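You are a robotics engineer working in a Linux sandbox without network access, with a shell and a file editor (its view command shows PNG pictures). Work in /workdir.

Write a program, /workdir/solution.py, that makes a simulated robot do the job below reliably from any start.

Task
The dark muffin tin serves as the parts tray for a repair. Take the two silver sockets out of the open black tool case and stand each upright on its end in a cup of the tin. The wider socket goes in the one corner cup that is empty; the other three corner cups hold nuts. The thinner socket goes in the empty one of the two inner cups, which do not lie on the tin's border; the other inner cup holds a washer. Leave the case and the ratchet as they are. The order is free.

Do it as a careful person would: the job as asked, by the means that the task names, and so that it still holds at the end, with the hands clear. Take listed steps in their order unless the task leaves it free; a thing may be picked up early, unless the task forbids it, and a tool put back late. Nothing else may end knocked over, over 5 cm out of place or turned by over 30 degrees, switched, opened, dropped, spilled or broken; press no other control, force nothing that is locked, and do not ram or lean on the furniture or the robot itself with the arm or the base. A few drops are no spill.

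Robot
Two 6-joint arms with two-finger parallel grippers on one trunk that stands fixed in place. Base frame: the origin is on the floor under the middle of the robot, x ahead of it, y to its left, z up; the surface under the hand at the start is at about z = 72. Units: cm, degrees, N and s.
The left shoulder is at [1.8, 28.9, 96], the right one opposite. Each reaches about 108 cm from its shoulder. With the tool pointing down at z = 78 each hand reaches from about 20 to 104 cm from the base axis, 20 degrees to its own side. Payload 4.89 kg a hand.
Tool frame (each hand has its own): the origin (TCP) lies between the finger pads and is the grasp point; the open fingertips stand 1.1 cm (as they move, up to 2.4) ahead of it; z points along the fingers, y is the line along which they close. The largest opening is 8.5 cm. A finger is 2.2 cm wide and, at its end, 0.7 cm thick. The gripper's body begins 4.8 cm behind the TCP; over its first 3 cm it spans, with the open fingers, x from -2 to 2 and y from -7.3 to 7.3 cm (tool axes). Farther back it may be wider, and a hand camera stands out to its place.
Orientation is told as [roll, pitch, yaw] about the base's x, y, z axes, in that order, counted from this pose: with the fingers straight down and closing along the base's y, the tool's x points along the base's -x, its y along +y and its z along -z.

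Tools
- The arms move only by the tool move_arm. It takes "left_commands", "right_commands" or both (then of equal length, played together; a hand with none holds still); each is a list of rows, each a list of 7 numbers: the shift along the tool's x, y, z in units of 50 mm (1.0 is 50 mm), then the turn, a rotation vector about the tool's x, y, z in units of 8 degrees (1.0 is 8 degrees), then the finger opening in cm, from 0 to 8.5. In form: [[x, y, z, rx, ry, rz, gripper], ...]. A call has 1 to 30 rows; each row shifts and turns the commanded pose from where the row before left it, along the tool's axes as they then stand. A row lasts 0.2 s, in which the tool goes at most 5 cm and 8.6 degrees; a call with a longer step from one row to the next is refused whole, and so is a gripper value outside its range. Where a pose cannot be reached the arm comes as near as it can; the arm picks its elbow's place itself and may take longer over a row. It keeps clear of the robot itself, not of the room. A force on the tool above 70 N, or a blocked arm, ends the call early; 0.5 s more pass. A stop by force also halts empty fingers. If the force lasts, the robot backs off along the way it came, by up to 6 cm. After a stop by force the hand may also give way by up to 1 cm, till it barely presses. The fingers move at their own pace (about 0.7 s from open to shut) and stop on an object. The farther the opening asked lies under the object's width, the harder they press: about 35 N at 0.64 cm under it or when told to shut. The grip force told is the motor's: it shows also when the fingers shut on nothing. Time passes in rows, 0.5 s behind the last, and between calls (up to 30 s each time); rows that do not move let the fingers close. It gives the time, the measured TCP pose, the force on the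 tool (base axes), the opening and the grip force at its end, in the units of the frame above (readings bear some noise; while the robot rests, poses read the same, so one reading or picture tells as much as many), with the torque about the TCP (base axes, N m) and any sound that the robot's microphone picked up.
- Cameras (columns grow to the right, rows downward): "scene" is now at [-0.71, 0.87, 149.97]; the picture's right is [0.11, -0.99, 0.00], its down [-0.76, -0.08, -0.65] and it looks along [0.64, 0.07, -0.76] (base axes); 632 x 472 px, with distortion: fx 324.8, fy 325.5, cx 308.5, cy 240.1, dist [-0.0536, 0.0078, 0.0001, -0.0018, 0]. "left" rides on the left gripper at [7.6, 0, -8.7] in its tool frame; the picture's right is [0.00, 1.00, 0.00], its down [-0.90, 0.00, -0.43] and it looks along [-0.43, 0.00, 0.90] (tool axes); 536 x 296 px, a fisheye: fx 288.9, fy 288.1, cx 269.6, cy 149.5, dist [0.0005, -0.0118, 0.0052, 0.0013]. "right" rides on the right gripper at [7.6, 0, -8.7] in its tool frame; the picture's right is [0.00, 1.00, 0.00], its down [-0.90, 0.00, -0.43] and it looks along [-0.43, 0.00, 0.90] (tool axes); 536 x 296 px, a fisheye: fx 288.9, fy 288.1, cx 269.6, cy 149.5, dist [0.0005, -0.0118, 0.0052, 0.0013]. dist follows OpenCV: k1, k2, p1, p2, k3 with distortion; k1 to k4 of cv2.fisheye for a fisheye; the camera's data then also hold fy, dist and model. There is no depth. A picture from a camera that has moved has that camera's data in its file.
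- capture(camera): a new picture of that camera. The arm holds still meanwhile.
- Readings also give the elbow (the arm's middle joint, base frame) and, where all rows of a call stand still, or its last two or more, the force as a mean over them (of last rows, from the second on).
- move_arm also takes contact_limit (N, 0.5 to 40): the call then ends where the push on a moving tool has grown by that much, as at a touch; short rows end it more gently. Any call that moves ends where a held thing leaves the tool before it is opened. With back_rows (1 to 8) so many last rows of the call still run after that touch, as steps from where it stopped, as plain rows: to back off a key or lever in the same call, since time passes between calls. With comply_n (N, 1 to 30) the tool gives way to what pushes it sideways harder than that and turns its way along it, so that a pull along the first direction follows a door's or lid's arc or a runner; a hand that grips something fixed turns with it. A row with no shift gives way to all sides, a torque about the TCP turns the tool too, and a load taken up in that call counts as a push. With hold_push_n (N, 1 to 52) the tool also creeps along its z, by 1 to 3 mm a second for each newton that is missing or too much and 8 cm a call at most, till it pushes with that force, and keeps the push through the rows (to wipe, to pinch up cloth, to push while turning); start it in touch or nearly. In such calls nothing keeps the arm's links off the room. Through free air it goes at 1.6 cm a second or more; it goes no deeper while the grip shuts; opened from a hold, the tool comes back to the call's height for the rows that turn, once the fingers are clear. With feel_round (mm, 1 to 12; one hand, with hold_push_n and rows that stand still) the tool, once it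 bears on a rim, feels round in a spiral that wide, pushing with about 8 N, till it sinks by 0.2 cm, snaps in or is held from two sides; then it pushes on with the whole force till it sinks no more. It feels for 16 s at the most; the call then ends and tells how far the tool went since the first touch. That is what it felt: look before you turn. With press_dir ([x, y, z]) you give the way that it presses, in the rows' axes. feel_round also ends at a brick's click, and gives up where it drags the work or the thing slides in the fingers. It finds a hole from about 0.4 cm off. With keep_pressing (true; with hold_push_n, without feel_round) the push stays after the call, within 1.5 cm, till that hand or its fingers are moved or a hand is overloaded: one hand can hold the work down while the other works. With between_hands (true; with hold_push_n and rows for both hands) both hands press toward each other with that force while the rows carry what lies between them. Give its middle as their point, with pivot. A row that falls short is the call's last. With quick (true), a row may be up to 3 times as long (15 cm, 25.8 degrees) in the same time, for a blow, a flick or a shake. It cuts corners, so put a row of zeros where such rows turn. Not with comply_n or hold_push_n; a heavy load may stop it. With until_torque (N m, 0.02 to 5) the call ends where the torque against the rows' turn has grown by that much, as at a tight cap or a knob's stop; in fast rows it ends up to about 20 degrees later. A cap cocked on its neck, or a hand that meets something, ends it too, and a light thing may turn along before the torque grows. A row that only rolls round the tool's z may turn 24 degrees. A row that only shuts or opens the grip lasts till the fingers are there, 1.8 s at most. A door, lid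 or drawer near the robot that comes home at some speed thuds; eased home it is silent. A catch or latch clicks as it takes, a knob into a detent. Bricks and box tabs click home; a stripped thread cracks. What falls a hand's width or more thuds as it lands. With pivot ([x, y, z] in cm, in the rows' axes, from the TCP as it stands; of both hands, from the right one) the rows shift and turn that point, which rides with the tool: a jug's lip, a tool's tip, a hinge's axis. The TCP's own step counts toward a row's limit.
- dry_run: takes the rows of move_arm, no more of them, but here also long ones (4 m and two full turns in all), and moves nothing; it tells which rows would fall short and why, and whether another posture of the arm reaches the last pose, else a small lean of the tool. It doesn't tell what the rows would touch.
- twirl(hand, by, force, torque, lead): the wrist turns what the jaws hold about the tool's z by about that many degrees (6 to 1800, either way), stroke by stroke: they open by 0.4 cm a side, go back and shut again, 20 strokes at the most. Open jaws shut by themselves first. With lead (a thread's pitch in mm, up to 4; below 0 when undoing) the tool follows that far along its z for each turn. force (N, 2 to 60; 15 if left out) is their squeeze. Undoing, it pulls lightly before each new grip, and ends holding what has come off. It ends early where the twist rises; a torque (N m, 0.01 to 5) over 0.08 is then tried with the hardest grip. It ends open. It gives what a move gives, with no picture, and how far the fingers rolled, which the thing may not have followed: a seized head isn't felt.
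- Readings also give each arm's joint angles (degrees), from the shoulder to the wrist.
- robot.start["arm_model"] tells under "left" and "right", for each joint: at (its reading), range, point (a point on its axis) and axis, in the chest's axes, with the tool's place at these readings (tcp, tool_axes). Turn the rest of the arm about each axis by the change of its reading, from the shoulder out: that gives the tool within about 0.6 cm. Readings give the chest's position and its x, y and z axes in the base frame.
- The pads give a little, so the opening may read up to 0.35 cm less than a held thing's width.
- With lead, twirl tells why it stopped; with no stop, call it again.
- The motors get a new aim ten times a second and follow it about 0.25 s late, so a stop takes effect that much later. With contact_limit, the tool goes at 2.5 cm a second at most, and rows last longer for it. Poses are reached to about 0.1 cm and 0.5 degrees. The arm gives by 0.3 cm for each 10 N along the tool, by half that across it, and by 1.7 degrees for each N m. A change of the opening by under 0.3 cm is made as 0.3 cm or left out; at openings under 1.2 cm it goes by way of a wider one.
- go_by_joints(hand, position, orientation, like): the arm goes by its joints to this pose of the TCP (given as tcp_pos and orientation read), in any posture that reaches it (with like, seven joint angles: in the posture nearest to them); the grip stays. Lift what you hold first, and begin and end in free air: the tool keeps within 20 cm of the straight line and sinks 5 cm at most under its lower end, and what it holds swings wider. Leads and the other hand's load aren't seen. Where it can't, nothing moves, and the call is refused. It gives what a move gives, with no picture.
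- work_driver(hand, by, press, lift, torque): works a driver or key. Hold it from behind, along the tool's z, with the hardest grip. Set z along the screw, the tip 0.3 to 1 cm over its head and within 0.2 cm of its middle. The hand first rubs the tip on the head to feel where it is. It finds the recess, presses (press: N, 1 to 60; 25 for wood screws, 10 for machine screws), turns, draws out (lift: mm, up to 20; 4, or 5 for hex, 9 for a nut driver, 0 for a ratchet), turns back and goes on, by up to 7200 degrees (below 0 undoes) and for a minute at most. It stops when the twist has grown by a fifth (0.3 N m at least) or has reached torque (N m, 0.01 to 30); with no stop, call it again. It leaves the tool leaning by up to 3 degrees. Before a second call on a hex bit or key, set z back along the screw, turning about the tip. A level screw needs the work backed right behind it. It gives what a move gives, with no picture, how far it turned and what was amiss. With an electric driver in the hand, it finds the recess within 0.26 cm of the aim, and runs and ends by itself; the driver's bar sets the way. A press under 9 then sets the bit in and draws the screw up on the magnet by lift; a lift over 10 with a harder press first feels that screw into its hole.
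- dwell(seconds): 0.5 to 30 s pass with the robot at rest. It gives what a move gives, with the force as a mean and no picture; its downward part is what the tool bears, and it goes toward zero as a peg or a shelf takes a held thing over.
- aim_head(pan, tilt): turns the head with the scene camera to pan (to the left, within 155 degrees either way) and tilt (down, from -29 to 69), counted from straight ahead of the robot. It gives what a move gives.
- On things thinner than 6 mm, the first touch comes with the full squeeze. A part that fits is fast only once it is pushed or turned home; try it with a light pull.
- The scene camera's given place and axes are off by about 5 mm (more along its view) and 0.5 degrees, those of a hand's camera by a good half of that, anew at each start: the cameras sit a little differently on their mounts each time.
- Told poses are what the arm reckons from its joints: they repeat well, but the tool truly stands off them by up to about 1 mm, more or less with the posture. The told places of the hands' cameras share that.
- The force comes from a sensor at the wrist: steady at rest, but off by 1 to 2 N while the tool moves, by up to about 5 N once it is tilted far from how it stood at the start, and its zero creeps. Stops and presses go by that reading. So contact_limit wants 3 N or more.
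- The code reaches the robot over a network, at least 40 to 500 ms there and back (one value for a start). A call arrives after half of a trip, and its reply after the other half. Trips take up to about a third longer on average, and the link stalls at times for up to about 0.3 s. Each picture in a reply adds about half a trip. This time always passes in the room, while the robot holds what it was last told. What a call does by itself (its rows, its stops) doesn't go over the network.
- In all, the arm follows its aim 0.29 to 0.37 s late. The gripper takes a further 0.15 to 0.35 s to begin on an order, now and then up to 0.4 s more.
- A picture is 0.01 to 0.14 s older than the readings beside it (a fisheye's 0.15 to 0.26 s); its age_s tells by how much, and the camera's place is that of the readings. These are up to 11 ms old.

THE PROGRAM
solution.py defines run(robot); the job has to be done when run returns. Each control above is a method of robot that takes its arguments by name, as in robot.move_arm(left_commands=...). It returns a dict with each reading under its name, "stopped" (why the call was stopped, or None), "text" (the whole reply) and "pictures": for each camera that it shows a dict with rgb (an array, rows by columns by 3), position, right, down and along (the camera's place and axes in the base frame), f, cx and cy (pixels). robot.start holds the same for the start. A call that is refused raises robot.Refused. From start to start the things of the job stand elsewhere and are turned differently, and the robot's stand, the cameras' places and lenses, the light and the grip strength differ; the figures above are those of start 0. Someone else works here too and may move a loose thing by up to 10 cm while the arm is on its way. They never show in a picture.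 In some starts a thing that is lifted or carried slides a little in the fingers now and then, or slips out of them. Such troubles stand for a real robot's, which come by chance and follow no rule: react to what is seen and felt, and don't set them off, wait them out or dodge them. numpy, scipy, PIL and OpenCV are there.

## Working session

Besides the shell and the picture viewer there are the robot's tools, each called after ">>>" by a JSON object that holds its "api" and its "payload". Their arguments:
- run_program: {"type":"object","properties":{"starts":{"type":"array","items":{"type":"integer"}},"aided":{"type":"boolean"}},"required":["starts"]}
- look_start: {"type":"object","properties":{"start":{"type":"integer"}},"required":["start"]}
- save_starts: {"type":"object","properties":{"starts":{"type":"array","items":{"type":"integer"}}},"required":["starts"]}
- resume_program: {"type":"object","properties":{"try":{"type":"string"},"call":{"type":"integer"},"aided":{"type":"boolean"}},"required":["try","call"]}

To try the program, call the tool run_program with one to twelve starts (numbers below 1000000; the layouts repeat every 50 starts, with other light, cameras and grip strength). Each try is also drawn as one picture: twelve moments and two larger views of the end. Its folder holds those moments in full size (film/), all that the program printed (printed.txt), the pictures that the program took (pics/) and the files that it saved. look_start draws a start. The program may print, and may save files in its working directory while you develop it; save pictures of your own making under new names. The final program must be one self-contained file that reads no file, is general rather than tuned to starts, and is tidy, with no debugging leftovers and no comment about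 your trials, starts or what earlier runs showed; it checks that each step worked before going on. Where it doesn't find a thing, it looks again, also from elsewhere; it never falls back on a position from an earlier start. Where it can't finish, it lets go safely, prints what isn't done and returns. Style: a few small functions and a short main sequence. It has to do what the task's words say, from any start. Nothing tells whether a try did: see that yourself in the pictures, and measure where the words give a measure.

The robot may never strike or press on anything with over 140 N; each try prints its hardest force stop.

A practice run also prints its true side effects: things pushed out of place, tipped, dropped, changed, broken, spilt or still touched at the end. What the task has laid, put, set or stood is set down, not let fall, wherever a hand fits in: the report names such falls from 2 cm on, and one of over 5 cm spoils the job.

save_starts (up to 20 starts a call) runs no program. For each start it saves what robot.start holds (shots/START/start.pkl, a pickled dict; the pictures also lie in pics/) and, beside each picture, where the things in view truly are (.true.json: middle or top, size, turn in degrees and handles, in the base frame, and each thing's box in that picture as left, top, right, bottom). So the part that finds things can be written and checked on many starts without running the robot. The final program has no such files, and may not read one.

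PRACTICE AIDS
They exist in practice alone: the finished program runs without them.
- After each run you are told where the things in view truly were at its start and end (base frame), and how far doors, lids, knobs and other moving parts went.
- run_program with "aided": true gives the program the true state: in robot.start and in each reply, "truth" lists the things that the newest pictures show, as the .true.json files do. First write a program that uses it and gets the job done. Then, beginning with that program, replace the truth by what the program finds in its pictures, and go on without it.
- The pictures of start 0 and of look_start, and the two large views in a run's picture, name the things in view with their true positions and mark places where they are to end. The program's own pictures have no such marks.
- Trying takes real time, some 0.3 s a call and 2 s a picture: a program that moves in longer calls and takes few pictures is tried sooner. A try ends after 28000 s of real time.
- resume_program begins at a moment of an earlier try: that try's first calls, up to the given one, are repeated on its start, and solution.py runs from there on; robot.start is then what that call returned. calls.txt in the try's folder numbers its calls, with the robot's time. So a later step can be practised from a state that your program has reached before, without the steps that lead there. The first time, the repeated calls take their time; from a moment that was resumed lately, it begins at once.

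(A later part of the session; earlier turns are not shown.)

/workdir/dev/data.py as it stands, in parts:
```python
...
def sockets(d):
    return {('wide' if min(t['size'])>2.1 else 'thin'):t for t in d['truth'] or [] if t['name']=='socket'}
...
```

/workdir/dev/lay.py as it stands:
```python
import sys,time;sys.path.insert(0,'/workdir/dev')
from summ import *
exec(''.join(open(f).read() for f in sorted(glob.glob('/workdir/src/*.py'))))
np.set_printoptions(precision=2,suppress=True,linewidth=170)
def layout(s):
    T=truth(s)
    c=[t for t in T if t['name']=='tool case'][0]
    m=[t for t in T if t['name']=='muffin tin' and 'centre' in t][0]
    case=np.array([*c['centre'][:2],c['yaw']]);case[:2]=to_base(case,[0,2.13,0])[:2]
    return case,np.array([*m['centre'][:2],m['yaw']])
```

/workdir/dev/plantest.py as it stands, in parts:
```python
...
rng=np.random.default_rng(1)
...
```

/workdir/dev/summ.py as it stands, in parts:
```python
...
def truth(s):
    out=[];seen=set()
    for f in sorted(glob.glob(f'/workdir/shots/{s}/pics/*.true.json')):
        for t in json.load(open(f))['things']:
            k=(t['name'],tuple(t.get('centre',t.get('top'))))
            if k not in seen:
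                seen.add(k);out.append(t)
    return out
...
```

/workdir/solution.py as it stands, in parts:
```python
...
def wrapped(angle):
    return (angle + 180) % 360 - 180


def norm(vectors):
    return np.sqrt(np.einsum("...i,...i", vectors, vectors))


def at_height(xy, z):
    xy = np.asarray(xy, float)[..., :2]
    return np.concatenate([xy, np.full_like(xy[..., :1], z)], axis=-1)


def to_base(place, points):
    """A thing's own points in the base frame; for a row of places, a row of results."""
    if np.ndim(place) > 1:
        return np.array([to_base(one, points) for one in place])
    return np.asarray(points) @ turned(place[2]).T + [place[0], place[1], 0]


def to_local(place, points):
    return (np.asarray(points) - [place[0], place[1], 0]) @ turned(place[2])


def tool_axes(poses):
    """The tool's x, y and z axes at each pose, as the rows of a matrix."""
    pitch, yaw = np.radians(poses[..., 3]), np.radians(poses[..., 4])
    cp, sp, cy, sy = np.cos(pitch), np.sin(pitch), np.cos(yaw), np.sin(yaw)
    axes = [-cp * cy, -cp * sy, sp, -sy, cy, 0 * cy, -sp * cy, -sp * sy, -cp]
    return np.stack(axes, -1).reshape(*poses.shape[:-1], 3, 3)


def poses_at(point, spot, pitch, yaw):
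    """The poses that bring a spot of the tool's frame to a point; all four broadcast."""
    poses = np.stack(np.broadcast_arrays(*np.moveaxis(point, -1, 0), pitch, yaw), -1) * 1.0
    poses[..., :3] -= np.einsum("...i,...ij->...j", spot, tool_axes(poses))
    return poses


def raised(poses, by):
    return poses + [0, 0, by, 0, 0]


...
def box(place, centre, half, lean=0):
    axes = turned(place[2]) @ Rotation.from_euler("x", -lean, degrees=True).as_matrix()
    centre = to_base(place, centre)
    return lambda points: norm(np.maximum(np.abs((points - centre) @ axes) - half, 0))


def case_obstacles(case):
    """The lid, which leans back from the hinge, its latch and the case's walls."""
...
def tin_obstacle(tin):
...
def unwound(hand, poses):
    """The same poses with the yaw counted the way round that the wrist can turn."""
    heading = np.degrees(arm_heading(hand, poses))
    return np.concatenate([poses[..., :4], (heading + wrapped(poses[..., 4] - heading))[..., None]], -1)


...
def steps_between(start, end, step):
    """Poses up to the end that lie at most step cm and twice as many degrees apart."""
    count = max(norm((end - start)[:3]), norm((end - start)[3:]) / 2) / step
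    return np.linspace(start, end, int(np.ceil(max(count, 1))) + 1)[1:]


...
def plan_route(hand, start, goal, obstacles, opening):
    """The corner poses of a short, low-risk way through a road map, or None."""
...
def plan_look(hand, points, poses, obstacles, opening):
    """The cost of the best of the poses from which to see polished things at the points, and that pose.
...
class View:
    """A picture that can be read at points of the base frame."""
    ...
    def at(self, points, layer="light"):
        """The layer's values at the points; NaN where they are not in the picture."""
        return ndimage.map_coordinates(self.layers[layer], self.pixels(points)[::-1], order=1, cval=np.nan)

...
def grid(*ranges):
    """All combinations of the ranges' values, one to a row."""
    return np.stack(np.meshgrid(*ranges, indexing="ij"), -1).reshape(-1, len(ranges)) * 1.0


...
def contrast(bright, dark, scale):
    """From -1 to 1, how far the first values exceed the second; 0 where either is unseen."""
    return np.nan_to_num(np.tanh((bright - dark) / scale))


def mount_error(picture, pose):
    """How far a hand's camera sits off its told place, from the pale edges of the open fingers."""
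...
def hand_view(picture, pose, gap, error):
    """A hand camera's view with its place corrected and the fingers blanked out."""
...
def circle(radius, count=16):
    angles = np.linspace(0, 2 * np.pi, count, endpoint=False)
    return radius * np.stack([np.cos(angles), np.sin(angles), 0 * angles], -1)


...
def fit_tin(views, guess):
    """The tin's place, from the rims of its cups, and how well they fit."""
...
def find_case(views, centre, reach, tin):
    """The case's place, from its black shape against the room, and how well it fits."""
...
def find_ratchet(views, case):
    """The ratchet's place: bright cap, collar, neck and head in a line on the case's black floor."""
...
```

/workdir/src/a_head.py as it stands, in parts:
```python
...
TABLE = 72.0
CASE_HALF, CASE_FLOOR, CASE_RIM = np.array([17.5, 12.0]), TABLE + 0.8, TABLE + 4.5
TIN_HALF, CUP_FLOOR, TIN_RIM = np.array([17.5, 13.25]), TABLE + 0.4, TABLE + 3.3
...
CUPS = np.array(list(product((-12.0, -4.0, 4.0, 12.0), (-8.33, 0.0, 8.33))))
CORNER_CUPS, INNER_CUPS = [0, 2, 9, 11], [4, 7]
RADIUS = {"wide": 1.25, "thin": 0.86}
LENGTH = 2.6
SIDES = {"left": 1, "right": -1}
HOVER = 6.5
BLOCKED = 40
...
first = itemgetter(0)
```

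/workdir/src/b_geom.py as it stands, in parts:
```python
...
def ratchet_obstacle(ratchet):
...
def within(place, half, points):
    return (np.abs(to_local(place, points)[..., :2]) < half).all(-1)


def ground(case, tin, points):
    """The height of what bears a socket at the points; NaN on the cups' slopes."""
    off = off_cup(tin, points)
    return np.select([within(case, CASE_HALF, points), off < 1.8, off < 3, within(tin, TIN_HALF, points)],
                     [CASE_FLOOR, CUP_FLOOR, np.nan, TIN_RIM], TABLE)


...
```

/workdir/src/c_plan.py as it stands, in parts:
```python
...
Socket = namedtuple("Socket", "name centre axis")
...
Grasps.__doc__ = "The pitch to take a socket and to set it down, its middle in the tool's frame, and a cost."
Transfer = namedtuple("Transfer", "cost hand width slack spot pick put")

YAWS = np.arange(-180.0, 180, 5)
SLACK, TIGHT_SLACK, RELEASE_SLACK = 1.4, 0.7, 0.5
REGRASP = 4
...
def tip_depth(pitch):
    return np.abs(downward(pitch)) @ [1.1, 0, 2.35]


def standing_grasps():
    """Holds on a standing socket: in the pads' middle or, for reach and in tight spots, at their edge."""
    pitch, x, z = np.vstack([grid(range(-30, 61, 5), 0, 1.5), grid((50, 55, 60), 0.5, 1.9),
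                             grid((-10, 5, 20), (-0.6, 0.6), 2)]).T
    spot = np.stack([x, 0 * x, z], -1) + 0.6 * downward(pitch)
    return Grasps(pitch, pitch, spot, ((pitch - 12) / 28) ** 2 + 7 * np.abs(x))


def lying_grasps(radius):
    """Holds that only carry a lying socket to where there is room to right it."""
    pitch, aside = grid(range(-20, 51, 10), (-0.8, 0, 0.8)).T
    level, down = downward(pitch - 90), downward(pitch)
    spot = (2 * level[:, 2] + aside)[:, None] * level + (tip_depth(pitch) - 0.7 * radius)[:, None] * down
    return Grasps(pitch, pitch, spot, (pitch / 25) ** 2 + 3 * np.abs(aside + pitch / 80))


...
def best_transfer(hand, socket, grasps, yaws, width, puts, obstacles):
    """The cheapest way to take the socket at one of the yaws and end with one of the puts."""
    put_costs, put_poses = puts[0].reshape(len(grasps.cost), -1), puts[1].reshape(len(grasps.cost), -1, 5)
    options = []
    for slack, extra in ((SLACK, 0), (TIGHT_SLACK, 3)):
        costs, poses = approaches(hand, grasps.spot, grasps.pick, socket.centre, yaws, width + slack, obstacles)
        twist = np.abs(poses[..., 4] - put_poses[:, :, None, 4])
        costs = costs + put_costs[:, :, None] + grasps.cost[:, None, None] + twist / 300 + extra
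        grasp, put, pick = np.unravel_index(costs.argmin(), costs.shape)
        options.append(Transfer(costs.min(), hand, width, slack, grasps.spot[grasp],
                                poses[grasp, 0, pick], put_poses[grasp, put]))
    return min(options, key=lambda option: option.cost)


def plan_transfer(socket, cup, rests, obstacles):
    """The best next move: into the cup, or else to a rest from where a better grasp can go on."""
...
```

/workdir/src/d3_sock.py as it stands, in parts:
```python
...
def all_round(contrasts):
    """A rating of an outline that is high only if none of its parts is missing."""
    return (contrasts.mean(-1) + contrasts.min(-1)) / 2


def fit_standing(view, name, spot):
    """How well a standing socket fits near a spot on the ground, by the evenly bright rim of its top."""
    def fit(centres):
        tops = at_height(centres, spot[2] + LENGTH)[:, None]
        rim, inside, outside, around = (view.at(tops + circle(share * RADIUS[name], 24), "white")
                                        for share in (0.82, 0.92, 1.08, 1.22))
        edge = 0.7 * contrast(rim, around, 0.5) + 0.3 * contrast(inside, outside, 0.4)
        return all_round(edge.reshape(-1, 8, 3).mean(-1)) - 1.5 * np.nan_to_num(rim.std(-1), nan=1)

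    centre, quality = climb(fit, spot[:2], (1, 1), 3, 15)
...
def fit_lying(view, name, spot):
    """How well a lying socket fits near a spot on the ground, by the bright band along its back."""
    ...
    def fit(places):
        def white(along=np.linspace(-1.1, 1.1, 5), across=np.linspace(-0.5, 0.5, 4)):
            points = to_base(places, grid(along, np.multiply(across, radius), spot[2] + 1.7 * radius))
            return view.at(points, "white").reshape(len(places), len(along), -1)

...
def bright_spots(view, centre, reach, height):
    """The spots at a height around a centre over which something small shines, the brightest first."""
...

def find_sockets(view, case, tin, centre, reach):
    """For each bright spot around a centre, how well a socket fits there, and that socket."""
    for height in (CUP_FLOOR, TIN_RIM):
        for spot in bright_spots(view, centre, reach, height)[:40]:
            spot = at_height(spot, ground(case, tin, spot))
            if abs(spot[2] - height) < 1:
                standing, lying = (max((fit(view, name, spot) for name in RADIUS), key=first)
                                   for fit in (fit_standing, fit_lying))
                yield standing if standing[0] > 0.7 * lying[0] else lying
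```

```bash
cd /workdir && python - <<'E'
p='src/d3_sock.py';s=open(p).read()
a=s.index('def find_sockets')
s=s[:a].rstrip()+'''


def fit_socket(view, name, spot):
    """How well the named socket fits near a spot on the ground, and how it stands or lies there."""
    standing = max((fit_standing(view, kind, spot) for kind in RADIUS), key=first)
    lying = fit_lying(view, name, spot)
    quality, socket = standing if standing[0] > 0.7 * lying[0] else lying
    return quality * (socket.name == name), socket


def holds_metal(view, cup):
    floor = cup + np.vstack([circle(radius, round(20 * radius)) for radius in np.linspace(0.2, 2, 7)])
    return np.ptp(np.percentile(view.at(at_height(floor, CUP_FLOOR + 0.6), "white"), (30, 90))) > 0.85
'''
s=s.replace('''        rim, inside, outside, around = (view.at(tops + circle(share * RADIUS[name], 24), "white")
                                        for share in (0.82, 0.92, 1.08, 1.22))
        edge = 0.7 * contrast(rim, around, 0.5) + 0.3 * contrast(inside, outside, 0.4)
        return all_round(edge.reshape(-1, 8, 3).mean(-1)) - 1.5 * np.nan_to_num(rim.std(-1), nan=1)
''','''        bore, rim, inside, outside, around = (view.at(tops + circle(share * RADIUS[name], 24), "white")
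                                              for share in (0.55, 0.82, 0.92, 1.08, 1.22))
        edge = 0.7 * contrast(rim, around, 0.5) + 0.3 * contrast(inside, outside, 0.4)
        uneven = rim.std(-1) + np.maximum((bore - rim).mean(-1), 0)
        return all_round(edge.reshape(-1, 8, 3).mean(-1)) - 1.5 * np.nan_to_num(uneven, nan=1)
''').replace('np.linspace(-0.5, 0.5, 4)','np.linspace(-0.45, 0.45, 4)')
open(p,'w').write(s)

p='src/c_plan.py';s=open(p).read()
s=s.replace('"cost hand width slack spot pick put"','"cost hand width spot pick put"')
s=s.replace('SLACK, TIGHT_SLACK, RELEASE_SLACK = 1.4, 0.7, 0.5','SLACK, TIGHT_SLACK = 1.4, 0.35').replace('RELEASE_SLACK','TIGHT_SLACK')
s=s.replace('Transfer(costs.min(), hand, width, slack, grasps','Transfer(costs.min(), hand, width, grasps')
s=s.replace('grid(range(-30, 61, 5), 0, 1.5)','grid(range(-30, 61, 5), 0, 1.65)')
s=s.replace('def lying_grasps(radius):','def lying_grasps():').replace('lying_grasps(radius)','lying_grasps()').replace('tip_depth(pitch) - 0.7 * radius','tip_depth(pitch) - 0.55')
s+='''

def outcome(socket, transfer):
    """The socket as the transfer should leave it."""
    stays_lying = socket.axis is not None and transfer.pick[3] == transfer.put[3]
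    return Socket(socket.name, transfer.put[:3] + transfer.spot @ tool_axes(transfer.put),
                  socket.axis + transfer.put[4] - transfer.pick[4] if stays_lying else None)
'''
open(p,'w').write(s)
E
cat > src/d4_bench.py <<'E'


# ---------------------------------------------------------------- what is known of the table

class Bench:
    """Where the things were last seen, and the cup that each socket belongs in."""

    def __init__(self):
        self.case = self.tin = self.ratchet = None
        self.sockets, self.goals = {}, {}

    def cups(self, numbers):
        """Where the middle of a socket is that stands in each of these cups."""
        return to_base(self.tin, at_height(CUPS[numbers], CUP_FLOOR + LENGTH / 2))

    def is_home(self, socket):
        return socket.axis is None and norm(socket.centre - self.cups(self.goals[socket.name])) < 1.7

    def obstacles(self, but=None):
        """All that is known to be in the way, and the table behind the tin, where things may be stacked."""
        if self.case is None:
            return []
        behind = -np.sign(to_local(self.tin, np.zeros(3))[1])
        things = case_obstacles(self.case) + [tin_obstacle(self.tin), box(self.tin, (0, 29.5 * behind, TABLE), (19, 13, 12))]
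        if self.ratchet is not None:
            things.append(ratchet_obstacle(self.ratchet))
        return things + [box(np.zeros(3), socket.centre, (1, 1, 1.3)) for socket in self.sockets.values() if socket.name != but]

    def plan(self, socket):
        """The next transfer of the socket; within a cup the hand aims at the middle and gathers it there."""
        obstacles, cups = self.obstacles(socket.name), self.cups(slice(None))
        rests = to_base(self.case, grid(np.linspace(-13.5, 13.5, 7), (-8, -4, 0, 4), CASE_FLOOR + LENGTH / 2))
        rests = rests[np.min([obstacle(rests) for obstacle in obstacles], 0) > 2.2]
        return plan_transfer(self.aim_for(socket), cups[self.goals[socket.name]], rests, obstacles)

    def aim_for(self, socket):
        """Within a cup the fingers only fit in the middle, and gather the socket there."""
        cup = min(at_height(self.cups(slice(None)), socket.centre[2]), key=lambda cup: norm(cup - socket.centre))
        return socket._replace(centre=cup) if norm(cup - socket.centre) < 2.5 else socket

    def is_taken(self, view, socket):
        """Whether what looks like this socket is some other known thing."""
        sight = socket.centre + [0, 0, 1] - view.position

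        def hides(points):
            return (norm(np.cross(np.reshape(points, (-1, 3)) - view.position, sight)) < 1.5 * norm(sight)).any()

        filled = [cup for cup in CORNER_CUPS + INNER_CUPS if cup not in self.goals.values()]
        return (ratchet_obstacle(self.ratchet)(socket.centre) < 0.3
                or hides([other.centre + [0, 0, 1] for other in self.sockets.values() if other.name != socket.name])
                or socket.axis is None and hides(at_height(self.cups(filled), CUP_FLOOR + 0.6)))

    def candidates(self, view, name, centre, reach, least):
        """What looks like the named socket around a centre, the likeliest first."""
        found = []
        for height in (CUP_FLOOR, TIN_RIM):
            for spot in bright_spots(view, centre, reach, height):
                spot = at_height(spot, ground(self.case, self.tin, spot))
                if abs(spot[2] - height) < 1:
                    found.append(fit_socket(view, name, spot))
        found.sort(key=first, reverse=True)
        return [socket for quality, socket in found if quality > least and not self.is_taken(view, socket)]
E
cat > src/e_rig.py <<'E'


# ---------------------------------------------------------------- moving

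class Setback(Exception):
    """A step did not work out; the things have to be looked at anew."""


class Hand:
    """One arm with its gripper and camera."""

    def __init__(self, robot, name):
        self.robot, self.name = robot, name
        self.readings = robot.start
        self.opening = min(self.read("finger_gap"), WIDE_OPEN)
        self.mount_error = mount_error(robot.start["pictures"][name], self.pose)
        self.parking = PARKING * [1, SIDES[name], 1, 1, SIDES[name]]

    def read(self, what):
        return np.array(self.readings[f"{self.name}_{what}"], float)

    @property
    def pose(self):
        return unwound(self.name, np.append(self.read("tcp_pos"), self.read("orientation")[1:]))

    def send(self, rows, **options):
        """Play the rows; gives why they were stopped, or None."""
        for begin in range(0, len(rows), 30):
            commands = [[*map(float, row), float(self.opening)] for row in rows[begin:begin + 30]]
            self.readings = self.robot.move_arm(**{f"{self.name}_commands": commands}, **options)
            if self.readings["stopped"]:
                break
        return self.readings["stopped"]

    def follow(self, corners, step=3.5, **options):
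        """Go in straight lines through the poses; gives why it was stopped, or None."""
        corners = np.vstack([self.pose, unwound(self.name, np.array(corners))])
        poses = np.vstack([steps_between(a, b, step) for a, b in zip(corners, corners[1:])])
        lean = Rotation.from_euler("xyz", self.read("orientation"), degrees=True)
        position, axes, rows = corners[0, :3], lean.apply(np.diag([-1.0, 1.0, -1.0])), []
        for pose, next_axes in zip(poses, tool_axes(poses)):
            turn = Rotation.from_matrix(axes @ next_axes.T).as_rotvec(degrees=True)
            rows.append([*axes @ (pose[:3] - position) / 5, *turn / 8])
            position, axes = pose[:3], next_axes
        return self.send(rows + [[0] * 6] * 2, **options)

    def travel(self, goal, obstacles):
        way = plan_route(self.name, self.pose, goal, obstacles, max(self.opening, 3.5))
        if way is None:
            raise Setback(f"no free way for the {self.name} hand")
        stopped = self.follow(way)
        if stopped or norm((self.pose - goal)[:3]) > 1.5:
            raise Setback(f"the {self.name} hand did not arrive ({stopped})")

    def grip(self, opening):
        self.opening = opening
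        self.send([[0] * 6])

    def holds(self):
        return self.read("finger_gap") > self.opening + 0.25

    def rise(self, base):
        """Go straight up to hover over a pose, also if the socket slips out on the way."""
        if self.follow([raised(base, HOVER)], 1):
            self.follow([raised(base, HOVER)], 1)

    def take(self, pick, width):
        """Come down around a socket, narrowing the fingers where they touch, and close them."""
        while self.follow([pick], 0.5, contact_limit=6) and self.pose[2] > pick[2] + 0.3:
            if self.opening < width + TIGHT_SLACK + 0.1:
                self.rise(pick)
                raise Setback("the fingers do not get down around the socket")
            self.follow([raised(self.pose, 0.2)])
            self.grip(self.opening - 0.35)
        self.grip(width - SQUEEZE)

    def set_down(self, put):
        """Lower what is held until it touches, open the fingers and come up."""
        if not self.follow([raised(put, 0.6)], 0.5, contact_limit=4):
            self.follow([raised(put, -0.5)], 0.15, contact_limit=3)
        self.grip(max(self.opening + SQUEEZE, self.read("finger_gap")) + TIGHT_SLACK)
        self.rise(put)

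    def look(self):
        picture = self.robot.capture(camera=self.name)["pictures"][self.name]
        return hand_view(picture, self.pose, self.read("finger_gap"), self.mount_error)
E
cat > src/f_job.py <<'E'


# ---------------------------------------------------------------- the job

class Job:
    def __init__(self, robot):
        self.robot, self.bench, self.rng = robot, Bench(), np.random.default_rng(0)
        self.hands = {name: Hand(robot, name) for name in SIDES}
        self.done = set()
        robot.aim_head(pan=0, tilt=45)
        for hand in self.hands.values():
            hand.follow([raised(hand.pose, PARKING[2] - hand.pose[2])])

    def park(self, but=None):
        for hand in self.hands.values():
            if hand.name != but and norm((hand.pose - hand.parking)[:3]) > 2:
                hand.travel(hand.parking, self.bench.obstacles())

    def look(self, points, poses, names=SIDES):
        """A view of the points, taken by the best of the named hands from the best of the poses."""
        obstacles = self.bench.obstacles()
        cost, pose, name = min(((*plan_look(name, points, poses, obstacles, self.hands[name].opening), name)
                                for name in names), key=first)
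        if cost > 2 * BLOCKED:
            raise Setback("no place to look from")
        self.park(but=name)
        self.hands[name].travel(pose, obstacles)
        return self.hands[name].look()

    def look_down(self, points, height):
        """A view of the points from any side, with the TCP at about this height over the table."""
        spread = self.rng.uniform([-0.7, -0.7, 0.88, -15, -100], [0.4, 0.7, 1.12, 35, 100], (800, 5))
        return self.look(points, spread * [height, height, height, 1, 1] + [*np.mean(points, 0)[:2], TABLE, 0, 0])

    def look_past(self, hand, pose, socket):
        """A view of the socket from near the pose in which the hand takes or leaves it."""
        poses = pose + self.rng.uniform([-10, -10, 7, -10, -10], [10, 10, 14, 10, 10], (500, 5))
        poses[:, 3] -= pose[3] * self.rng.uniform(0, abs(pose[3]) > 30, 500)
        return self.look([socket.centre + [0, 0, 1]], poses, [hand.name])

    def survey(self):
        """Find the case, the tin and the ratchet: roughly from aside, then from above."""
        bench = self.bench
        self.park()
        views = [View(self.robot.capture(camera="scene")["pictures"]["scene"])] + [hand.look() for hand in self.hands.values()]
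        tin, _ = find_tin(views, WORK_CENTRE, WORK_REACH)
        bench.case, _ = find_case(views, WORK_CENTRE, WORK_REACH, tin)
        bench.tin = tin if bench.tin is None or abs(wrapped(tin[2] - bench.tin[2])) < 90 else tin + [0, 0, 180]
        over_case = self.look_down(to_base(bench.case, grid((-13, 0, 13), (-7, 7), CASE_RIM)), HIGH)
        over_tin = self.look_down(bench.cups(CORNER_CUPS + INNER_CUPS), HIGH)
        tin, tin_quality = find_tin([over_tin], bench.tin, 35)
        bench.tin = tin if abs(wrapped(tin[2] - bench.tin[2])) < 90 else tin + [0, 0, 180]
        bench.case, case_quality = find_case([views[0], over_case, over_tin], WORK_CENTRE, WORK_REACH, tin)
        bench.ratchet, ratchet_quality = find_ratchet([over_case], bench.case)
        print('QUAL', tin_quality, case_quality, ratchet_quality)
        if not bench.goals:
            bench.goals = {"wide": self.empty_cup(over_tin, CORNER_CUPS), "thin": self.empty_cup(over_tin, INNER_CUPS)}

    def empty_cup(self, view, cups):
        bare = [cup for cup in cups if not holds_metal(view, self.bench.cups(cup))]
        if len(bare) != 1:
            bare = [cup for cup in cups if not holds_metal(self.look_down(self.bench.cups([cup]), LOW), self.bench.cups(cup))]
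        if len(bare) != 1:
            raise Setback("cannot tell which cup is empty")
        return bare[0]

    def search(self, name):
        """Look for a socket over the case, the tin and the table around them, and check each find from close by."""
        bench = self.bench
        halves = [to_base(place, [x, 0, CASE_RIM]) for place in (bench.case, bench.tin) for x in (-9, 9)]
        around = at_height((bench.case + bench.tin) / 2, CASE_RIM) + circle(24, 6)
        for centre in halves + list(around):
            view = self.look_down(centre + circle(8, 4), MIDDLE)
            for guess in bench.candidates(view, name, centre, 22, 0.35)[:2]:
                view = self.look_down([guess.centre + [0, 0, 1]], LOW)
                for socket in bench.candidates(view, name, guess.centre, 12, 0.6):
                    return socket
        raise Setback(f"the {name} socket is not to be seen")

    def recognise(self, view, socket):
        """The socket as a close view shows it, at or around where it should be."""
        del self.bench.sockets[socket.name]
        for seen in self.bench.candidates(view, socket.name, socket.centre, 12, 0.6):
            return self.bench.sockets.setdefault(socket.name, seen)
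        raise Setback(f"the {socket.name} socket is not where it should be")

    def pick_up(self, hand, socket, transfer):
        hand.opening = transfer.width + SLACK
        seen = self.recognise(self.look_past(hand, transfer.pick, socket), socket)
        turn = wrapped(2 * ((seen.axis or 0) - (socket.axis or 0))) / 2
        if norm(seen.centre - socket.centre) > 0.8 or abs(turn) > 10 or (seen.axis is None) != (socket.axis is None):
            raise Setback(f"the {socket.name} socket has moved")
        pick = poses_at(self.bench.aim_for(seen).centre, transfer.spot, transfer.pick[3], transfer.pick[4] + turn)
        hand.travel(raised(pick, HOVER), self.bench.obstacles())
        hand.take(pick, transfer.width)
        gripped = abs(hand.read("finger_gap") - transfer.width) < 0.4
        if not gripped:
            hand.grip(transfer.width + SLACK)
        hand.rise(pick)
        if not hand.holds():
            raise Setback(f"the {socket.name} socket is not in the fingers")
        return pick

    def aim(self, hand, put):
        """The put pose, corrected by where the hand sees the tin from just above it."""
        tin = self.bench.tin
        if within(tin, TIN_HALF, put[:3]):
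            seen, quality = fit_tin([hand.look()], tin)
            shift = to_base(seen, to_local(tin, put[:3])) - put[:3]
            print('AIM', shift, quality)
            if norm(shift) > 1:
                raise Setback("the tin has moved")
            put = put + [*shift, 0, 0]
            hand.follow([raised(put, HOVER)])
        return put

    def move(self, socket):
        """Take the socket one transfer on; gives a view of where it was left."""
        transfer = self.bench.plan(socket)
        print('PLAN', socket, transfer)
        if transfer.cost == np.inf:
            del self.bench.sockets[socket.name]
            raise Setback(f"no hand can get at the {socket.name} socket")
        hand, obstacles = self.hands[transfer.hand], self.bench.obstacles(socket.name)
        pick = self.pick_up(hand, socket, transfer)
        try:
            hand.travel(raised(transfer.put, HOVER), obstacles)
            hand.set_down(self.aim(hand, transfer.put))
        except Setback:
            if hand.holds():
                hand.travel(raised(pick, HOVER), obstacles)
                hand.set_down(pick)
            del self.bench.sockets[socket.name]
            raise
        socket = outcome(socket, transfer)
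        return self.recognise(self.look_past(hand, transfer.put, socket), socket)

    def bring_home(self, name):
        bench = self.bench
        if name not in bench.sockets:
            bench.sockets[name] = self.search(name)
        for _ in range(4):
            if bench.is_home(bench.sockets[name]):
                return
            self.move(bench.sockets[name])
        raise Setback(f"the {name} socket does not get to its cup")

    def check(self):
        self.survey()
        for socket in list(self.bench.sockets.values()):
            if not self.bench.is_home(self.recognise(self.look_down([socket.centre + [0, 0, 1]], LOW), socket)):
                raise Setback(f"the {socket.name} socket does not stand in its cup")


def run(robot):
    job = Job(robot)
    for _ in range(ATTEMPTS):
        try:
            job.survey()
            for name in RADIUS:
                job.bring_home(name)
            job.check()
            job.park()
            print("Both sockets stand in their cups.")
            return
        except Setback as setback:
            print("SETBACK", setback)
    print("Not done")
E
cat >> src/a_head.py <<'E'
WIDE_OPEN, SQUEEZE = 8.5, 0.7
PARKING = np.array([48, 55, TABLE + 42, -20, -55])
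WORK_CENTRE, WORK_REACH = np.array([80, 0]), 65
LOW, MIDDLE, HIGH = 15, 26, 39
ATTEMPTS = 12
E
cat > dev/log.py <<'E'


import pickle as _pickle, time as _time
np.set_printoptions(precision=2, suppress=True, linewidth=170)
import builtins as _b
def print(*a):
    with open('log.txt', 'a') as f: _b.print(*a, file=f)
import sys as _sys
class Logged:
    def __init__(s, robot):
        s.r = robot; s.start = robot.start; s.Refused = robot.Refused; s.n = 0; s.now = dict(robot.start); s.truth = {}; s.tag = ''
        s.note(robot.start)
        for h in SIDES:
            np.save(f'mount_{h}.npy', Hand(robot, h).mount_error)
    def note(s, rep):
        for t in rep.get('truth') or []:
            if 'centre' not in t or t['name'] not in ('socket', 'tool case', 'muffin tin', 'ratchet', 'washer'): continue
            k = t['name']
            if k == 'socket': k = 'wide' if min(t['size']) > 2.1 else 'thin'
            old = s.truth.get(k)
            if old and (np.abs(np.subtract(old['centre'], t['centre'])).max() > 0.15 or abs(old.get('tilt', 0) - t.get('tilt', 0)) > 2):
                print('      TRUTH', k, t['centre'], t.get('yaw'), 'tilt', t.get('tilt'))
            s.truth[k] = t
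    def move_arm(s, **kw):
        rep = s.r.move_arm(**kw); s.now.update(rep)
        h = 'left' if 'left_commands' in kw else 'right'
        extra = [l for l in rep['text'].split('\n') if not l.startswith(('t:', 'left_', 'right_', 'chest', 'head pan', 'left joints allow', 'right joints allow'))]
        print('   ', rep['t'], s.stack()[-3:], h[0], len(kw[h + '_commands']), rep[h + '_tcp_pos'], rep[h + '_orientation'], 'F', rep[h + '_force'], 'gap', rep[h + '_finger_gap'], rep[h + '_grip_force'], [e[:150] for e in extra] or '')
        s.note(rep)
        return rep
    def stack(s):
        f = _sys._getframe(2); names = []
        while f and f.f_code.co_name != 'run':
            if f.f_code.co_name not in ('send', 'look', '<listcomp>', '<genexpr>', 'bring_home', 'follow'): names.append(f.f_code.co_name)
            f = f.f_back
        return names[::-1]
    def capture(s, camera):
        rep = s.r.capture(camera=camera); s.note(rep); s.tag = '-'.join(s.stack()).replace('_', '')
        d = dict(pic=rep['pictures'][camera], truth=rep.get('truth'), known=dict(s.truth), now={k: v for k, v in s.now.items() if k not in ('pictures', 'truth', 'arm_model', 'text')}, cam=camera, tag=s.tag)
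        _pickle.dump(d, open(f'cap_{s.n:03d}_{camera}_{s.tag}.pkl', 'wb')); print('    cap', s.n, camera, s.tag); s.n += 1
        return rep
    def __getattr__(s, k):
        return getattr(s.r, k)
def _traced(f, label):
    def g(*a, **k):
        t = _time.process_time(); r = f(*a, **k); print(label, r, '%.1fs' % (_time.process_time() - t)); return r
    return g
find_tin = _traced(find_tin, 'TIN'); find_case = _traced(find_case, 'CASE'); find_ratchet = _traced(find_ratchet, 'RATCHET')
Bench.candidates = _traced(Bench.candidates, 'CAND')
_run = run
def run(robot):
    _run(Logged(robot))
E
cat src/*.py dev/log.py > solution.py && python -c "import solution" && python dev/plantest.py s 0 4 9 14 24 28 | cut -c1-200; df -h /workdir | tail -1
```

```text
/dev/vda        252G  2.0G   80G   3% /Traceback (most recent call last):
  File "/workdir/dev/plantest.py", line 17, in <module>
    line+=f' | {p.hand} c{p.cost:.1f} w{p.width}+{p.slack} p{p.pick[3]:.0f}>{p.put[3]:.0f} y{p.pick[4]:.0f}>{p.put[4]:.0f} ({t1-t0:.1f}s)'
                                                  ^^^^^^^
AttributeError: 'Transfer' object has no attribute 'slack'
```

>>> {"api": "run_program", "payload": {"starts": [1,24,35], "aided": true}}

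```text
start 1: the program ran to its end; ended at 278 s after 103 calls; force stops 0; side effects: none; picture: runs/009_start1/film.png
truly, at the start (base frame, cm): socket middle [93.5, 0.7, 74.1], turned -98.0 degrees; muffin tin top [71.7, -17.0, 72.4], turned -90.0 degrees; socket middle [96.2, 19.5, 74.1], turned -98.0 degrees; muffin tin top [80.0, -25.0, 72.4], turned -90.0 degrees; tool case middle [87.3, 14.8, 74.2], turned -98.0 degrees; ratchet middle [85.4, 15.0, 74.4], turned -98.0 degrees; nut middle [71.7, -41.0, 72.8], turned -90.0 degrees; muffin tin middle [80.0, -29.0, 73.6], turned -90.0 degrees; washer middle [80.0, -33.0, 72.5], turned -90.0 degrees; printer cable middle [77.7, 54.3, 72.3]; charging cable middle [93.7, 43.7, 72.3]; tool case lid middle [104.6, 12.3, 88.3], turned to 100.0 degrees (shut 0.0, open 100.0); nut middle [88.3, -41.0, 72.8], turned -90.0 degrees; test page button middle [102.8, 52.0, 86.5], slid to -0.0 (shut 0.0, open 0.2); nut middle [88.3, -17.0, 72.8], turned -90.0 degrees; phone charger middle [95.0, 57.0, 73.4], turned -70.0 degrees
truly, at the end (base frame, cm): socket middle [72.0, -16.8, 73.7], turned -109.0 degrees; muffin tin top [71.9, -16.9, 72.4], turned -91.0 degrees; socket middle [80.1, -25.0, 73.7], turned -87.0 degrees; muffin tin top [80.1, -25.0, 72.4], turned -91.0 degrees; tool case middle [87.3, 14.8, 74.2], turned -98.0 degrees; ratchet middle [85.4, 15.0, 74.4], turned -98.0 degrees
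truly, parts that move: tool case lid turns from 0 (shut) to 100 (open) degrees: 100 at the start, 100 to 100 on the way, 100 at the end; test page button slides from 0 (shut) to 2 (open) mm: -0 at the start, -0 to -0 on the way, -0 at the end; scanner lid turns from 0 (shut) to 80 (open) degrees: -0 at the start, -0 to -0 on the way, -0 at the end; paper tray slides from 0 (shut) to 225 (open) mm: 0 at the start, 0 to 0 on the way, 0 at the end; copy button slides from 0 (shut) to 2 (open) mm: -0 at the start, -0 to -0 on the way, -0 at the end

start 24: the program ran to its end; ended at 219 s after 81 calls; force stops 0; side effects: none; picture: runs/009_start24/film.png
truly, at the start (base frame, cm): socket middle [61.8, 5.6, 74.1], turned -163.0 degrees; socket middle [80.0, 11.3, 74.1], turned -163.0 degrees; muffin tin top [99.0, -7.1, 72.4], turned -45.0 degrees; tool case middle [71.9, 17.3, 74.2], turned -163.0 degrees; ratchet middle [71.4, 19.1, 74.4], turned -163.0 degrees; tool case lid middle [77.1, 0.6, 88.3], turned to 100.0 degrees (shut 0.0, open 100.0); test page button middle [60.6, 63.5, 86.5], slid to -0.0 (shut 0.0, open 0.2); charging cable middle [60.1, 51.2, 72.3]; muffin tin middle [101.8, -9.9, 73.6], turned -45.0 degrees; nut middle [104.4, -24.3, 72.8], turned -45.0 degrees; washer middle [104.7, -12.7, 72.5], turned -45.0 degrees; printer cable middle [41.2, 47.4, 72.3]
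truly, at the end (base frame, cm): socket middle [87.3, -7.8, 73.7], turned -39.0 degrees; tool case middle [71.9, 17.3, 74.2], turned -163.0 degrees; ratchet middle [71.4, 19.1, 74.4], turned -163.0 degrees; test page button middle [60.6, 63.5, 86.5], slid to -0.0 (shut 0.0, open 0.2); copy button middle [49.3, 74.8, 86.5], slid to -0.0 (shut 0.0, open 0.2); printer power button middle [46.9, 77.3, 86.5], slid to -0.0 (shut 0.0, open 0.2); scanner lid middle [70.4, 77.4, 90.6], turned to -0.0 degrees (shut 0.0, open 80.0); phone charger middle [51.6, 61.5, 73.4], turned -25.0 degrees; printer cable middle [41.2, 47.4, 72.3]; charging cable middle [60.1, 51.2, 72.3]; printer middle [69.3, 76.4, 80.6], turned -45.0 degrees
truly, parts that move: tool case lid turns from 0 (shut) to 100 (open) degrees: 100 at the start, 100 to 100 on the way, 100 at the end; test page button slides from 0 (shut) to 2 (open) mm: -0 at the start, -0 to -0 on the way, -0 at the end; copy button slides from 0 (shut) to 2 (open) mm: -0 at the start, -0 to -0 on the way, -0 at the end; scanner lid turns from 0 (shut) to 80 (open) degrees: -0 at the start, -0 to -0 on the way, -0 at the end; printer power button slides from 0 (shut) to 2 (open) mm: -0 at the start, -0 to -0 on the way, -0 at the end

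start 35: the program ran to its end; ended at 265 s after 102 calls; force stops 0; side effects: none; picture: runs/009_start35/film.png
truly, at the start (base frame, cm): socket middle [83.2, -4.3, 74.1], turned -90.0 degrees; muffin tin top [61.7, -17.0, 72.4], turned -90.0 degrees; socket middle [83.1, 14.7, 74.1], turned -90.0 degrees; muffin tin top [70.0, -25.0, 72.4], turned -90.0 degrees; tool case middle [75.0, 8.8, 74.2], turned -90.0 degrees; ratchet middle [73.1, 8.7, 74.4], turned -90.0 degrees; nut middle [61.7, -41.0, 72.8], turned -90.0 degrees; muffin tin middle [70.0, -29.0, 73.6], turned -90.0 degrees; washer middle [70.0, -33.0, 72.5], turned -90.0 degrees; nut middle [78.3, -41.0, 72.8], turned -90.0 degrees; nut middle [78.3, -17.0, 72.8], turned -90.0 degrees; tool case lid middle [92.4, 8.9, 88.3], turned to 100.0 degrees (shut 0.0, open 100.0)
truly, at the end (base frame, cm): socket middle [61.8, -17.0, 73.7], turned -92.0 degrees; muffin tin top [61.7, -17.0, 72.4], turned -90.0 degrees; socket middle [70.0, -25.1, 73.7], turned -88.0 degrees; muffin tin top [70.0, -25.0, 72.4], turned -90.0 degrees; tool case middle [75.0, 8.8, 74.2], turned -90.0 degrees; ratchet middle [73.1, 8.7, 74.4], turned -90.0 degrees
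truly, parts that move: tool case lid turns from 0 (shut) to 100 (open) degrees: 100 at the start, 100 to 100 on the way, 100 at the end; test page button slides from 0 (shut) to 2 (open) mm: -0 at the start, -0 to -0 on the way, -0 at the end; scanner lid turns from 0 (shut) to 80 (open) degrees: -0 at the start, -0 to -0 on the way, -0 at the end; paper tray slides from 0 (shut) to 225 (open) mm: 0 at the start, 0 to 0 on the way, 0 at the end; copy button slides from 0 (shut) to 2 (open) mm: -0 at the start, -0 to -0 on the way, -0 at the end
```

```bash
cd /workdir && cat > dev/brief.py <<'E'
import sys,re
args=sys.argv[1:];keys=('PLAN','DROP','SETBACK','Both','Not done','AIM','QUAL');full=False
if args[0]=='-v':args=args[1:];keys+=('TIN','CASE','RATCHET','CAND')
if args[0]=='-q':args=args[1:];keys=('DROP','SETBACK','Both','Not done')
for r in args:
    print('==',r);last=None
    for l in open(r+'/log.txt'):
        l=l.strip()
        if l.startswith('TRUTH'):
            last=l;continue
        if l.startswith(keys) or 'leant' in l or 'left the tool' in l or ('stopped' in l and ('as much as' not in l or 'set_down' not in l)):
            if last and not l.startswith(('PLAN','AIM','QUAL','Both')):print('     ',last)
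            last=None
            l=re.sub(r'np.float64|array|Socket|Transfer|name=|centre=|hand=|spot=\S*\(\[.*?\]\),|[()\']|the force on the tool changed by as much as was ','',l);l=re.sub(r'(\.\d\d)\d+',r'\1',l);l=re.sub(r' +',' ',l)
            print(l[:190])
E
python dev/brief.py -v runs/009*
```

```text
== runs/009_start1
TIN [ 79.91, -28.87, 89.58], np.float320.69 1.2s
CASE [ 89.94, 15.64, -98.12], np.float320.28 0.4s
TIN [ 79.92, -29.03, 89.8 ], np.float320.72 0.2s
CASE [ 89.59, 14.71, -96.96], np.float320.31 0.4s
RATCHET [ 85.66, 15.36, -98. ], np.float321.90 0.1s
QUAL 0.72 0.31 1.90
CAND [] 0.7s
CAND [wide, [93.47, 0.56, 74.1 ], axis=None] 0.7s
CAND [wide, [93.5 , 0.67, 74.1 ], axis=None] 0.4s
PLAN wide, [93.5 , 0.67, 74.1 ], axis=None cost=5.70, left, width=2.5, pick=[ 93.27, 1.18, 76.25, 20. , 115. ], put=[ 71.54, -16.45, 75.85, 20. , 100. ]
CAND [wide, [93.61, 0.74, 74.1 ], axis=None] 0.5s
      TRUTH wide [92.6, 6.5, 74.1] -96.0 tilt 0
SETBACK the wide socket is not in the fingers
TIN [ 79.91, -28.87, 89.65], np.float320.69 1.4s
CASE [ 89.74, 15.57, -97.82], np.float320.28 0.3s
TIN [ 79.88, -28.78, 89.88], np.float320.73 0.2s
CASE [ 89.66, 15.39, -98.46], np.float320.30 0.4s
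RATCHET [ 85.6 , 15.45, -99. ], np.float321.77 0.1s
QUAL 0.73 0.30 1.77
PLAN wide, [93.61, 0.74, 74.1 ], axis=None cost=7.07, left, width=2.5, pick=[ 93.42, 1.27, 76.25, 20. , 110. ], put=[ 71.48, -16.21, 75.85, 20. , 100. ]
CAND [] 0.2s
SETBACK the wide socket is not where it should be
TIN [ 79.88, -28.84, 89.65], np.float320.69 1.3s
CASE [ 89.74, 15.6 , -97.83], np.float320.29 0.4s
TIN [ 79.97, -28.93, -89.98], np.float320.70 0.2s
CASE [ 89.67, 14.67, -97.59], np.float320.40 0.3s
RATCHET [ 85.79, 15.63, -97.5 ], np.float321.94 0.1s
QUAL 0.70 0.40 1.94
CAND [wide, [93.04, 6.48, 74.1 ], axis=None] 0.8s
CAND [wide, [92.79, 6.55, 74.1 ], axis=None] 0.3s
PLAN wide, [92.79, 6.55, 74.1 ], axis=None cost=4.82, left, width=2.5, pick=[ 92.61, 6.94, 76.29, 15. , 115. ], put=[ 71.56, -16.51, 75.89, 15. , 100. ]
CAND [wide, [92.72, 6.48, 74.1 ], axis=None] 0.2s
AIM [0.25 0.03 0. ] 0.25
      TRUTH wide [72.0, -16.8, 73.7] -109.0 tilt 0
CAND [wide, [ 72.1 , -16.83, 73.7 ], axis=None] 0.6s
CAND [thin, [96.36, 19.45, 74.1 ], axis=None] 0.8s
CAND [thin, [96.25, 19.48, 74.1 ], axis=None] 0.2s
PLAN thin, [96.25, 19.48, 74.1 ], axis=None cost=3.11, left, width=1.72, pick=[ 95.97, 19.97, 76.25, 20. , 120. ], put=[ 79.61, -24.5 , 75.85, 20. , 130. ]
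CAND [thin, [96.25, 19.52, 74.1 ], axis=None] 0.3s
AIM [0.07 0.02 0. ] 0.40
      TRUTH thin [80.1, -25.0, 73.7] -87.0 tilt 0
CAND [thin, [ 80.15, -24.9 , 73.7 ], axis=None] 0.3s
TIN [ 80.04, -28.84, 89.05], np.float320.69 1.1s
CASE [ 89.94, 15.66, -97.86], np.float320.29 0.4s
TIN [ 79.93, -28.78, -90.73], np.float320.72 0.3s
CASE [ 89.85, 15.55, -97.71], np.float320.26 0.4s
RATCHET [ 85.6, 15.4, -97. ], np.float321.78 0.1s
QUAL 0.72 0.26 1.78
CAND [wide, [ 71.99, -16.72, 73.7 ], axis=None] 0.4s
CAND [thin, [ 80.08, -24.97, 73.7 ], axis=None] 0.5s
Both sockets stand in their cups.
== runs/009_start24
TIN [101.83, -10.62, 135.28], np.float320.47 1.3s
CASE [ 72.6 , 15.01, -161.88], np.float320.34 0.4s
TIN [101.69, -10.23, 135.03], np.float320.80 0.3s
CASE [ 72.39, 15.15, -162.95], np.float320.38 0.4s
RATCHET [ 71.72, 19.27, -163. ], np.float321.65 0.1s
QUAL 0.80 0.38 1.65
CAND [wide, [61.86, 5.5 , 74.1 ], axis=None, wide, [101.72, 13.76, 73.25], axis=103.0, wide, [97.16, 9.79, 76.55], axis=140.0] 0.9s
CAND [wide, [61.86, 5.61, 74.1 ], axis=None] 0.3s
PLAN wide, [61.86, 5.61, 74.1 ], axis=None cost=9.60, right, width=2.5, pick=[ 61.3 , 5.71, 76.25, 20. , 170. ], put=[ 87.56, -8.15, 75.85, 20. , -65. ]
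CAND [wide, [61.96, 5.65, 74.1 ], axis=None] 0.5s
AIM [0.03 0.09 0. ] 0.34
      TRUTH wide [87.4, -7.7, 73.7] -39.0 tilt 0
CAND [wide, [87.32, -7.78, 73.7 ], axis=None] 0.7s
CAND [thin, [79.89, 11.25, 74.1 ], axis=None] 0.5s
CAND [thin, [79.96, 11.25, 74.1 ], axis=None] 0.2s
PLAN thin, [79.96, 11.25, 74.1 ], axis=None cost=7.84, left, width=1.72, pick=[80.29, 11.72, 76.25, 20. , 55. ], put=[61.02, 7.8 , 76.25, 20. , 50. ]
CAND [thin, [79.93, 11.29, 74.1 ], axis=None] 0.3s
      TRUTH thin [60.6, 7.4, 74.1] -167.0 tilt 0
CAND [thin, [60.62, 7.33, 74.1 ], axis=None] 0.5s
PLAN thin, [60.62, 7.33, 74.1 ], axis=None cost=4.24, right, width=1.72, pick=[ 60.08, 7.19, 76.25, -20. , 15. ], put=[ 98.33, -7.59, 75.85, -20. , 20. ]
CAND [thin, [60.62, 7.3 , 74.1 ], axis=None] 0.2s
AIM [-0.04 0.17 0. ] 0.47
      TRUTH thin [98.8, -7.2, 73.7] -162.0 tilt 0
CAND [thin, [98.79, -7.29, 73.7 ], axis=None] 0.5s
TIN [102.66, -16.51, 46.3 ], np.float320.36 1.0s
CASE [ 72.68, 14.99, -163.31], np.float320.30 0.3s
TIN [101.51, -10.16, -44.85], np.float320.80 0.2s
CASE [ 72.37, 15.21, -162.42], np.float320.29 0.2s
RATCHET [ 71.57, 19.14, -162. ], np.float321.53 0.1s
QUAL 0.80 0.29 1.53
CAND [wide, [87.25, -7.74, 73.7 ], axis=None] 0.5s
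CAND [thin, [98.79, -7.22, 73.7 ], axis=None] 0.8s
Both sockets stand in their cups.
== runs/009_start35
TIN [ 69.68, -29.51, -90.17], np.float320.73 1.0s
CASE [ 76.84, 8.69, -89.14], np.float320.42 0.4s
TIN [ 69.55, -28.8 , -90.08], np.float320.73 0.3s
CASE [ 76.85, 8.91, -89.66], np.float320.41 0.4s
RATCHET [ 72.72, 9.16, -90. ], np.float321.79 0.1s
QUAL 0.73 0.41 1.79
CAND [] 0.8s
CAND [wide, [83.01, -4.06, 74.1 ], axis=None, wide, [60.25, -9.06, 73.25], axis=45.0, wide, [ 81.4 , -11.79, 76.55], axis=34.0] 1.3s
CAND [wide, [83.05, -4.2 , 74.1 ], axis=None] 0.3s
PLAN wide, [83.05, -4.2 , 74.1 ], axis=None cost=5.69, left, width=2.5, pick=[ 82.84, -4. , 76.32, -10. , -45. ], put=[ 61.03, -16.58, 75.92, -10. , -45. ]
CAND [wide, [83.12, -4.27, 74.1 ], axis=None] 0.5s
      TRUTH wide [82.9, 4.9, 74.1] -91.0 tilt 0
SETBACK the wide socket is not in the fingers
TIN [ 69.68, -29.53, 89.83], np.float320.75 1.5s
CASE [ 77.06, 8.81, -89.41], np.float320.35 0.4s
TIN [ 69.7 , -29.21, 90.08], np.float320.69 0.3s
CASE [ 76.91, 8.93, -89.65], np.float320.38 0.4s
RATCHET [ 72.85, 9.52, -90. ], np.float321.87 0.1s
QUAL 0.69 0.38 1.87
PLAN wide, [83.12, -4.27, 74.1 ], axis=None cost=5.84, right, width=2.5, pick=[ 82.76, -3.84, 76.25, 20. , 130. ], put=[ 60.99, -16.79, 75.85, 20. , 130. ]
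CAND [] 0.2s
SETBACK the wide socket is not where it should be
TIN [ 69.68, -29.55, 89.75], np.float320.73 1.4s
CASE [ 76.84, 8.75, -89.2 ], np.float320.32 0.4s
TIN [ 69.57, -29.14, 89.92], np.float320.84 0.2s
CASE [ 76.85, 8.81, -89.48], np.float320.42 0.3s
RATCHET [ 72.85, 9.29, -89. ], np.float321.87 0.1s
QUAL 0.84 0.42 1.87
CAND [wide, [82.91, 4.85, 74.1 ], axis=None] 0.5s
CAND [wide, [82.77, 4.95, 74.1 ], axis=None] 0.2s
PLAN wide, [82.77, 4.95, 74.1 ], axis=None cost=4.79, left, width=2.5, pick=[82.62, 4.95, 76.34, -5. , -0. ], put=[ 61.11, -17.13, 75.94, -5. , -0. ]
CAND [wide, [82.84, 4.92, 74.1 ], axis=None] 0.3s
AIM [0.37 0.07 0. ] 0.39
      TRUTH wide [61.8, -17.1, 73.7] -92.0 tilt 0
CAND [wide, [ 61.68, -17.09, 73.7 ], axis=None] 0.4s
CAND [thin, [82.95, 14.63, 74.1 ], axis=None] 0.7s
CAND [thin, [83.05, 14.67, 74.1 ], axis=None] 0.3s
PLAN thin, [83.05, 14.67, 74.1 ], axis=None cost=1.60, left, width=1.72, pick=[ 82.78, 14.77, 76.32, -10. , -20. ], put=[ 69.3 , -25.04, 75.92, -10. , -20. ]
CAND [thin, [82.95, 14.7 , 74.1 ], axis=None] 0.2s
AIM [0.29 0.09 0. ] 0.44
      TRUTH thin [70.0, -25.1, 73.7] -88.0 tilt 1
CAND [thin, [ 69.9, -25.1, 73.7], axis=None] 0.8s
TIN [ 69.68, -29.51, -90.25], np.float320.75 1.2s
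CASE [ 76.84, 8.78, -89.2 ], np.float320.32 0.4s
TIN [ 69.65, -29.19, 89.92], np.float320.73 0.2s
CASE [ 77.02, 8.77, -89.5 ], np.float320.37 0.3s
RATCHET [ 72.89, 9.18, -89.5 ], np.float321.85 0.1s
QUAL 0.73 0.37 1.85
CAND [wide, [ 61.72, -17.13, 73.7 ], axis=None] 0.6s
CAND [thin, [ 69.86, -24.99, 73.7 ], axis=None] 0.4s
Both sockets stand in their cups.
```

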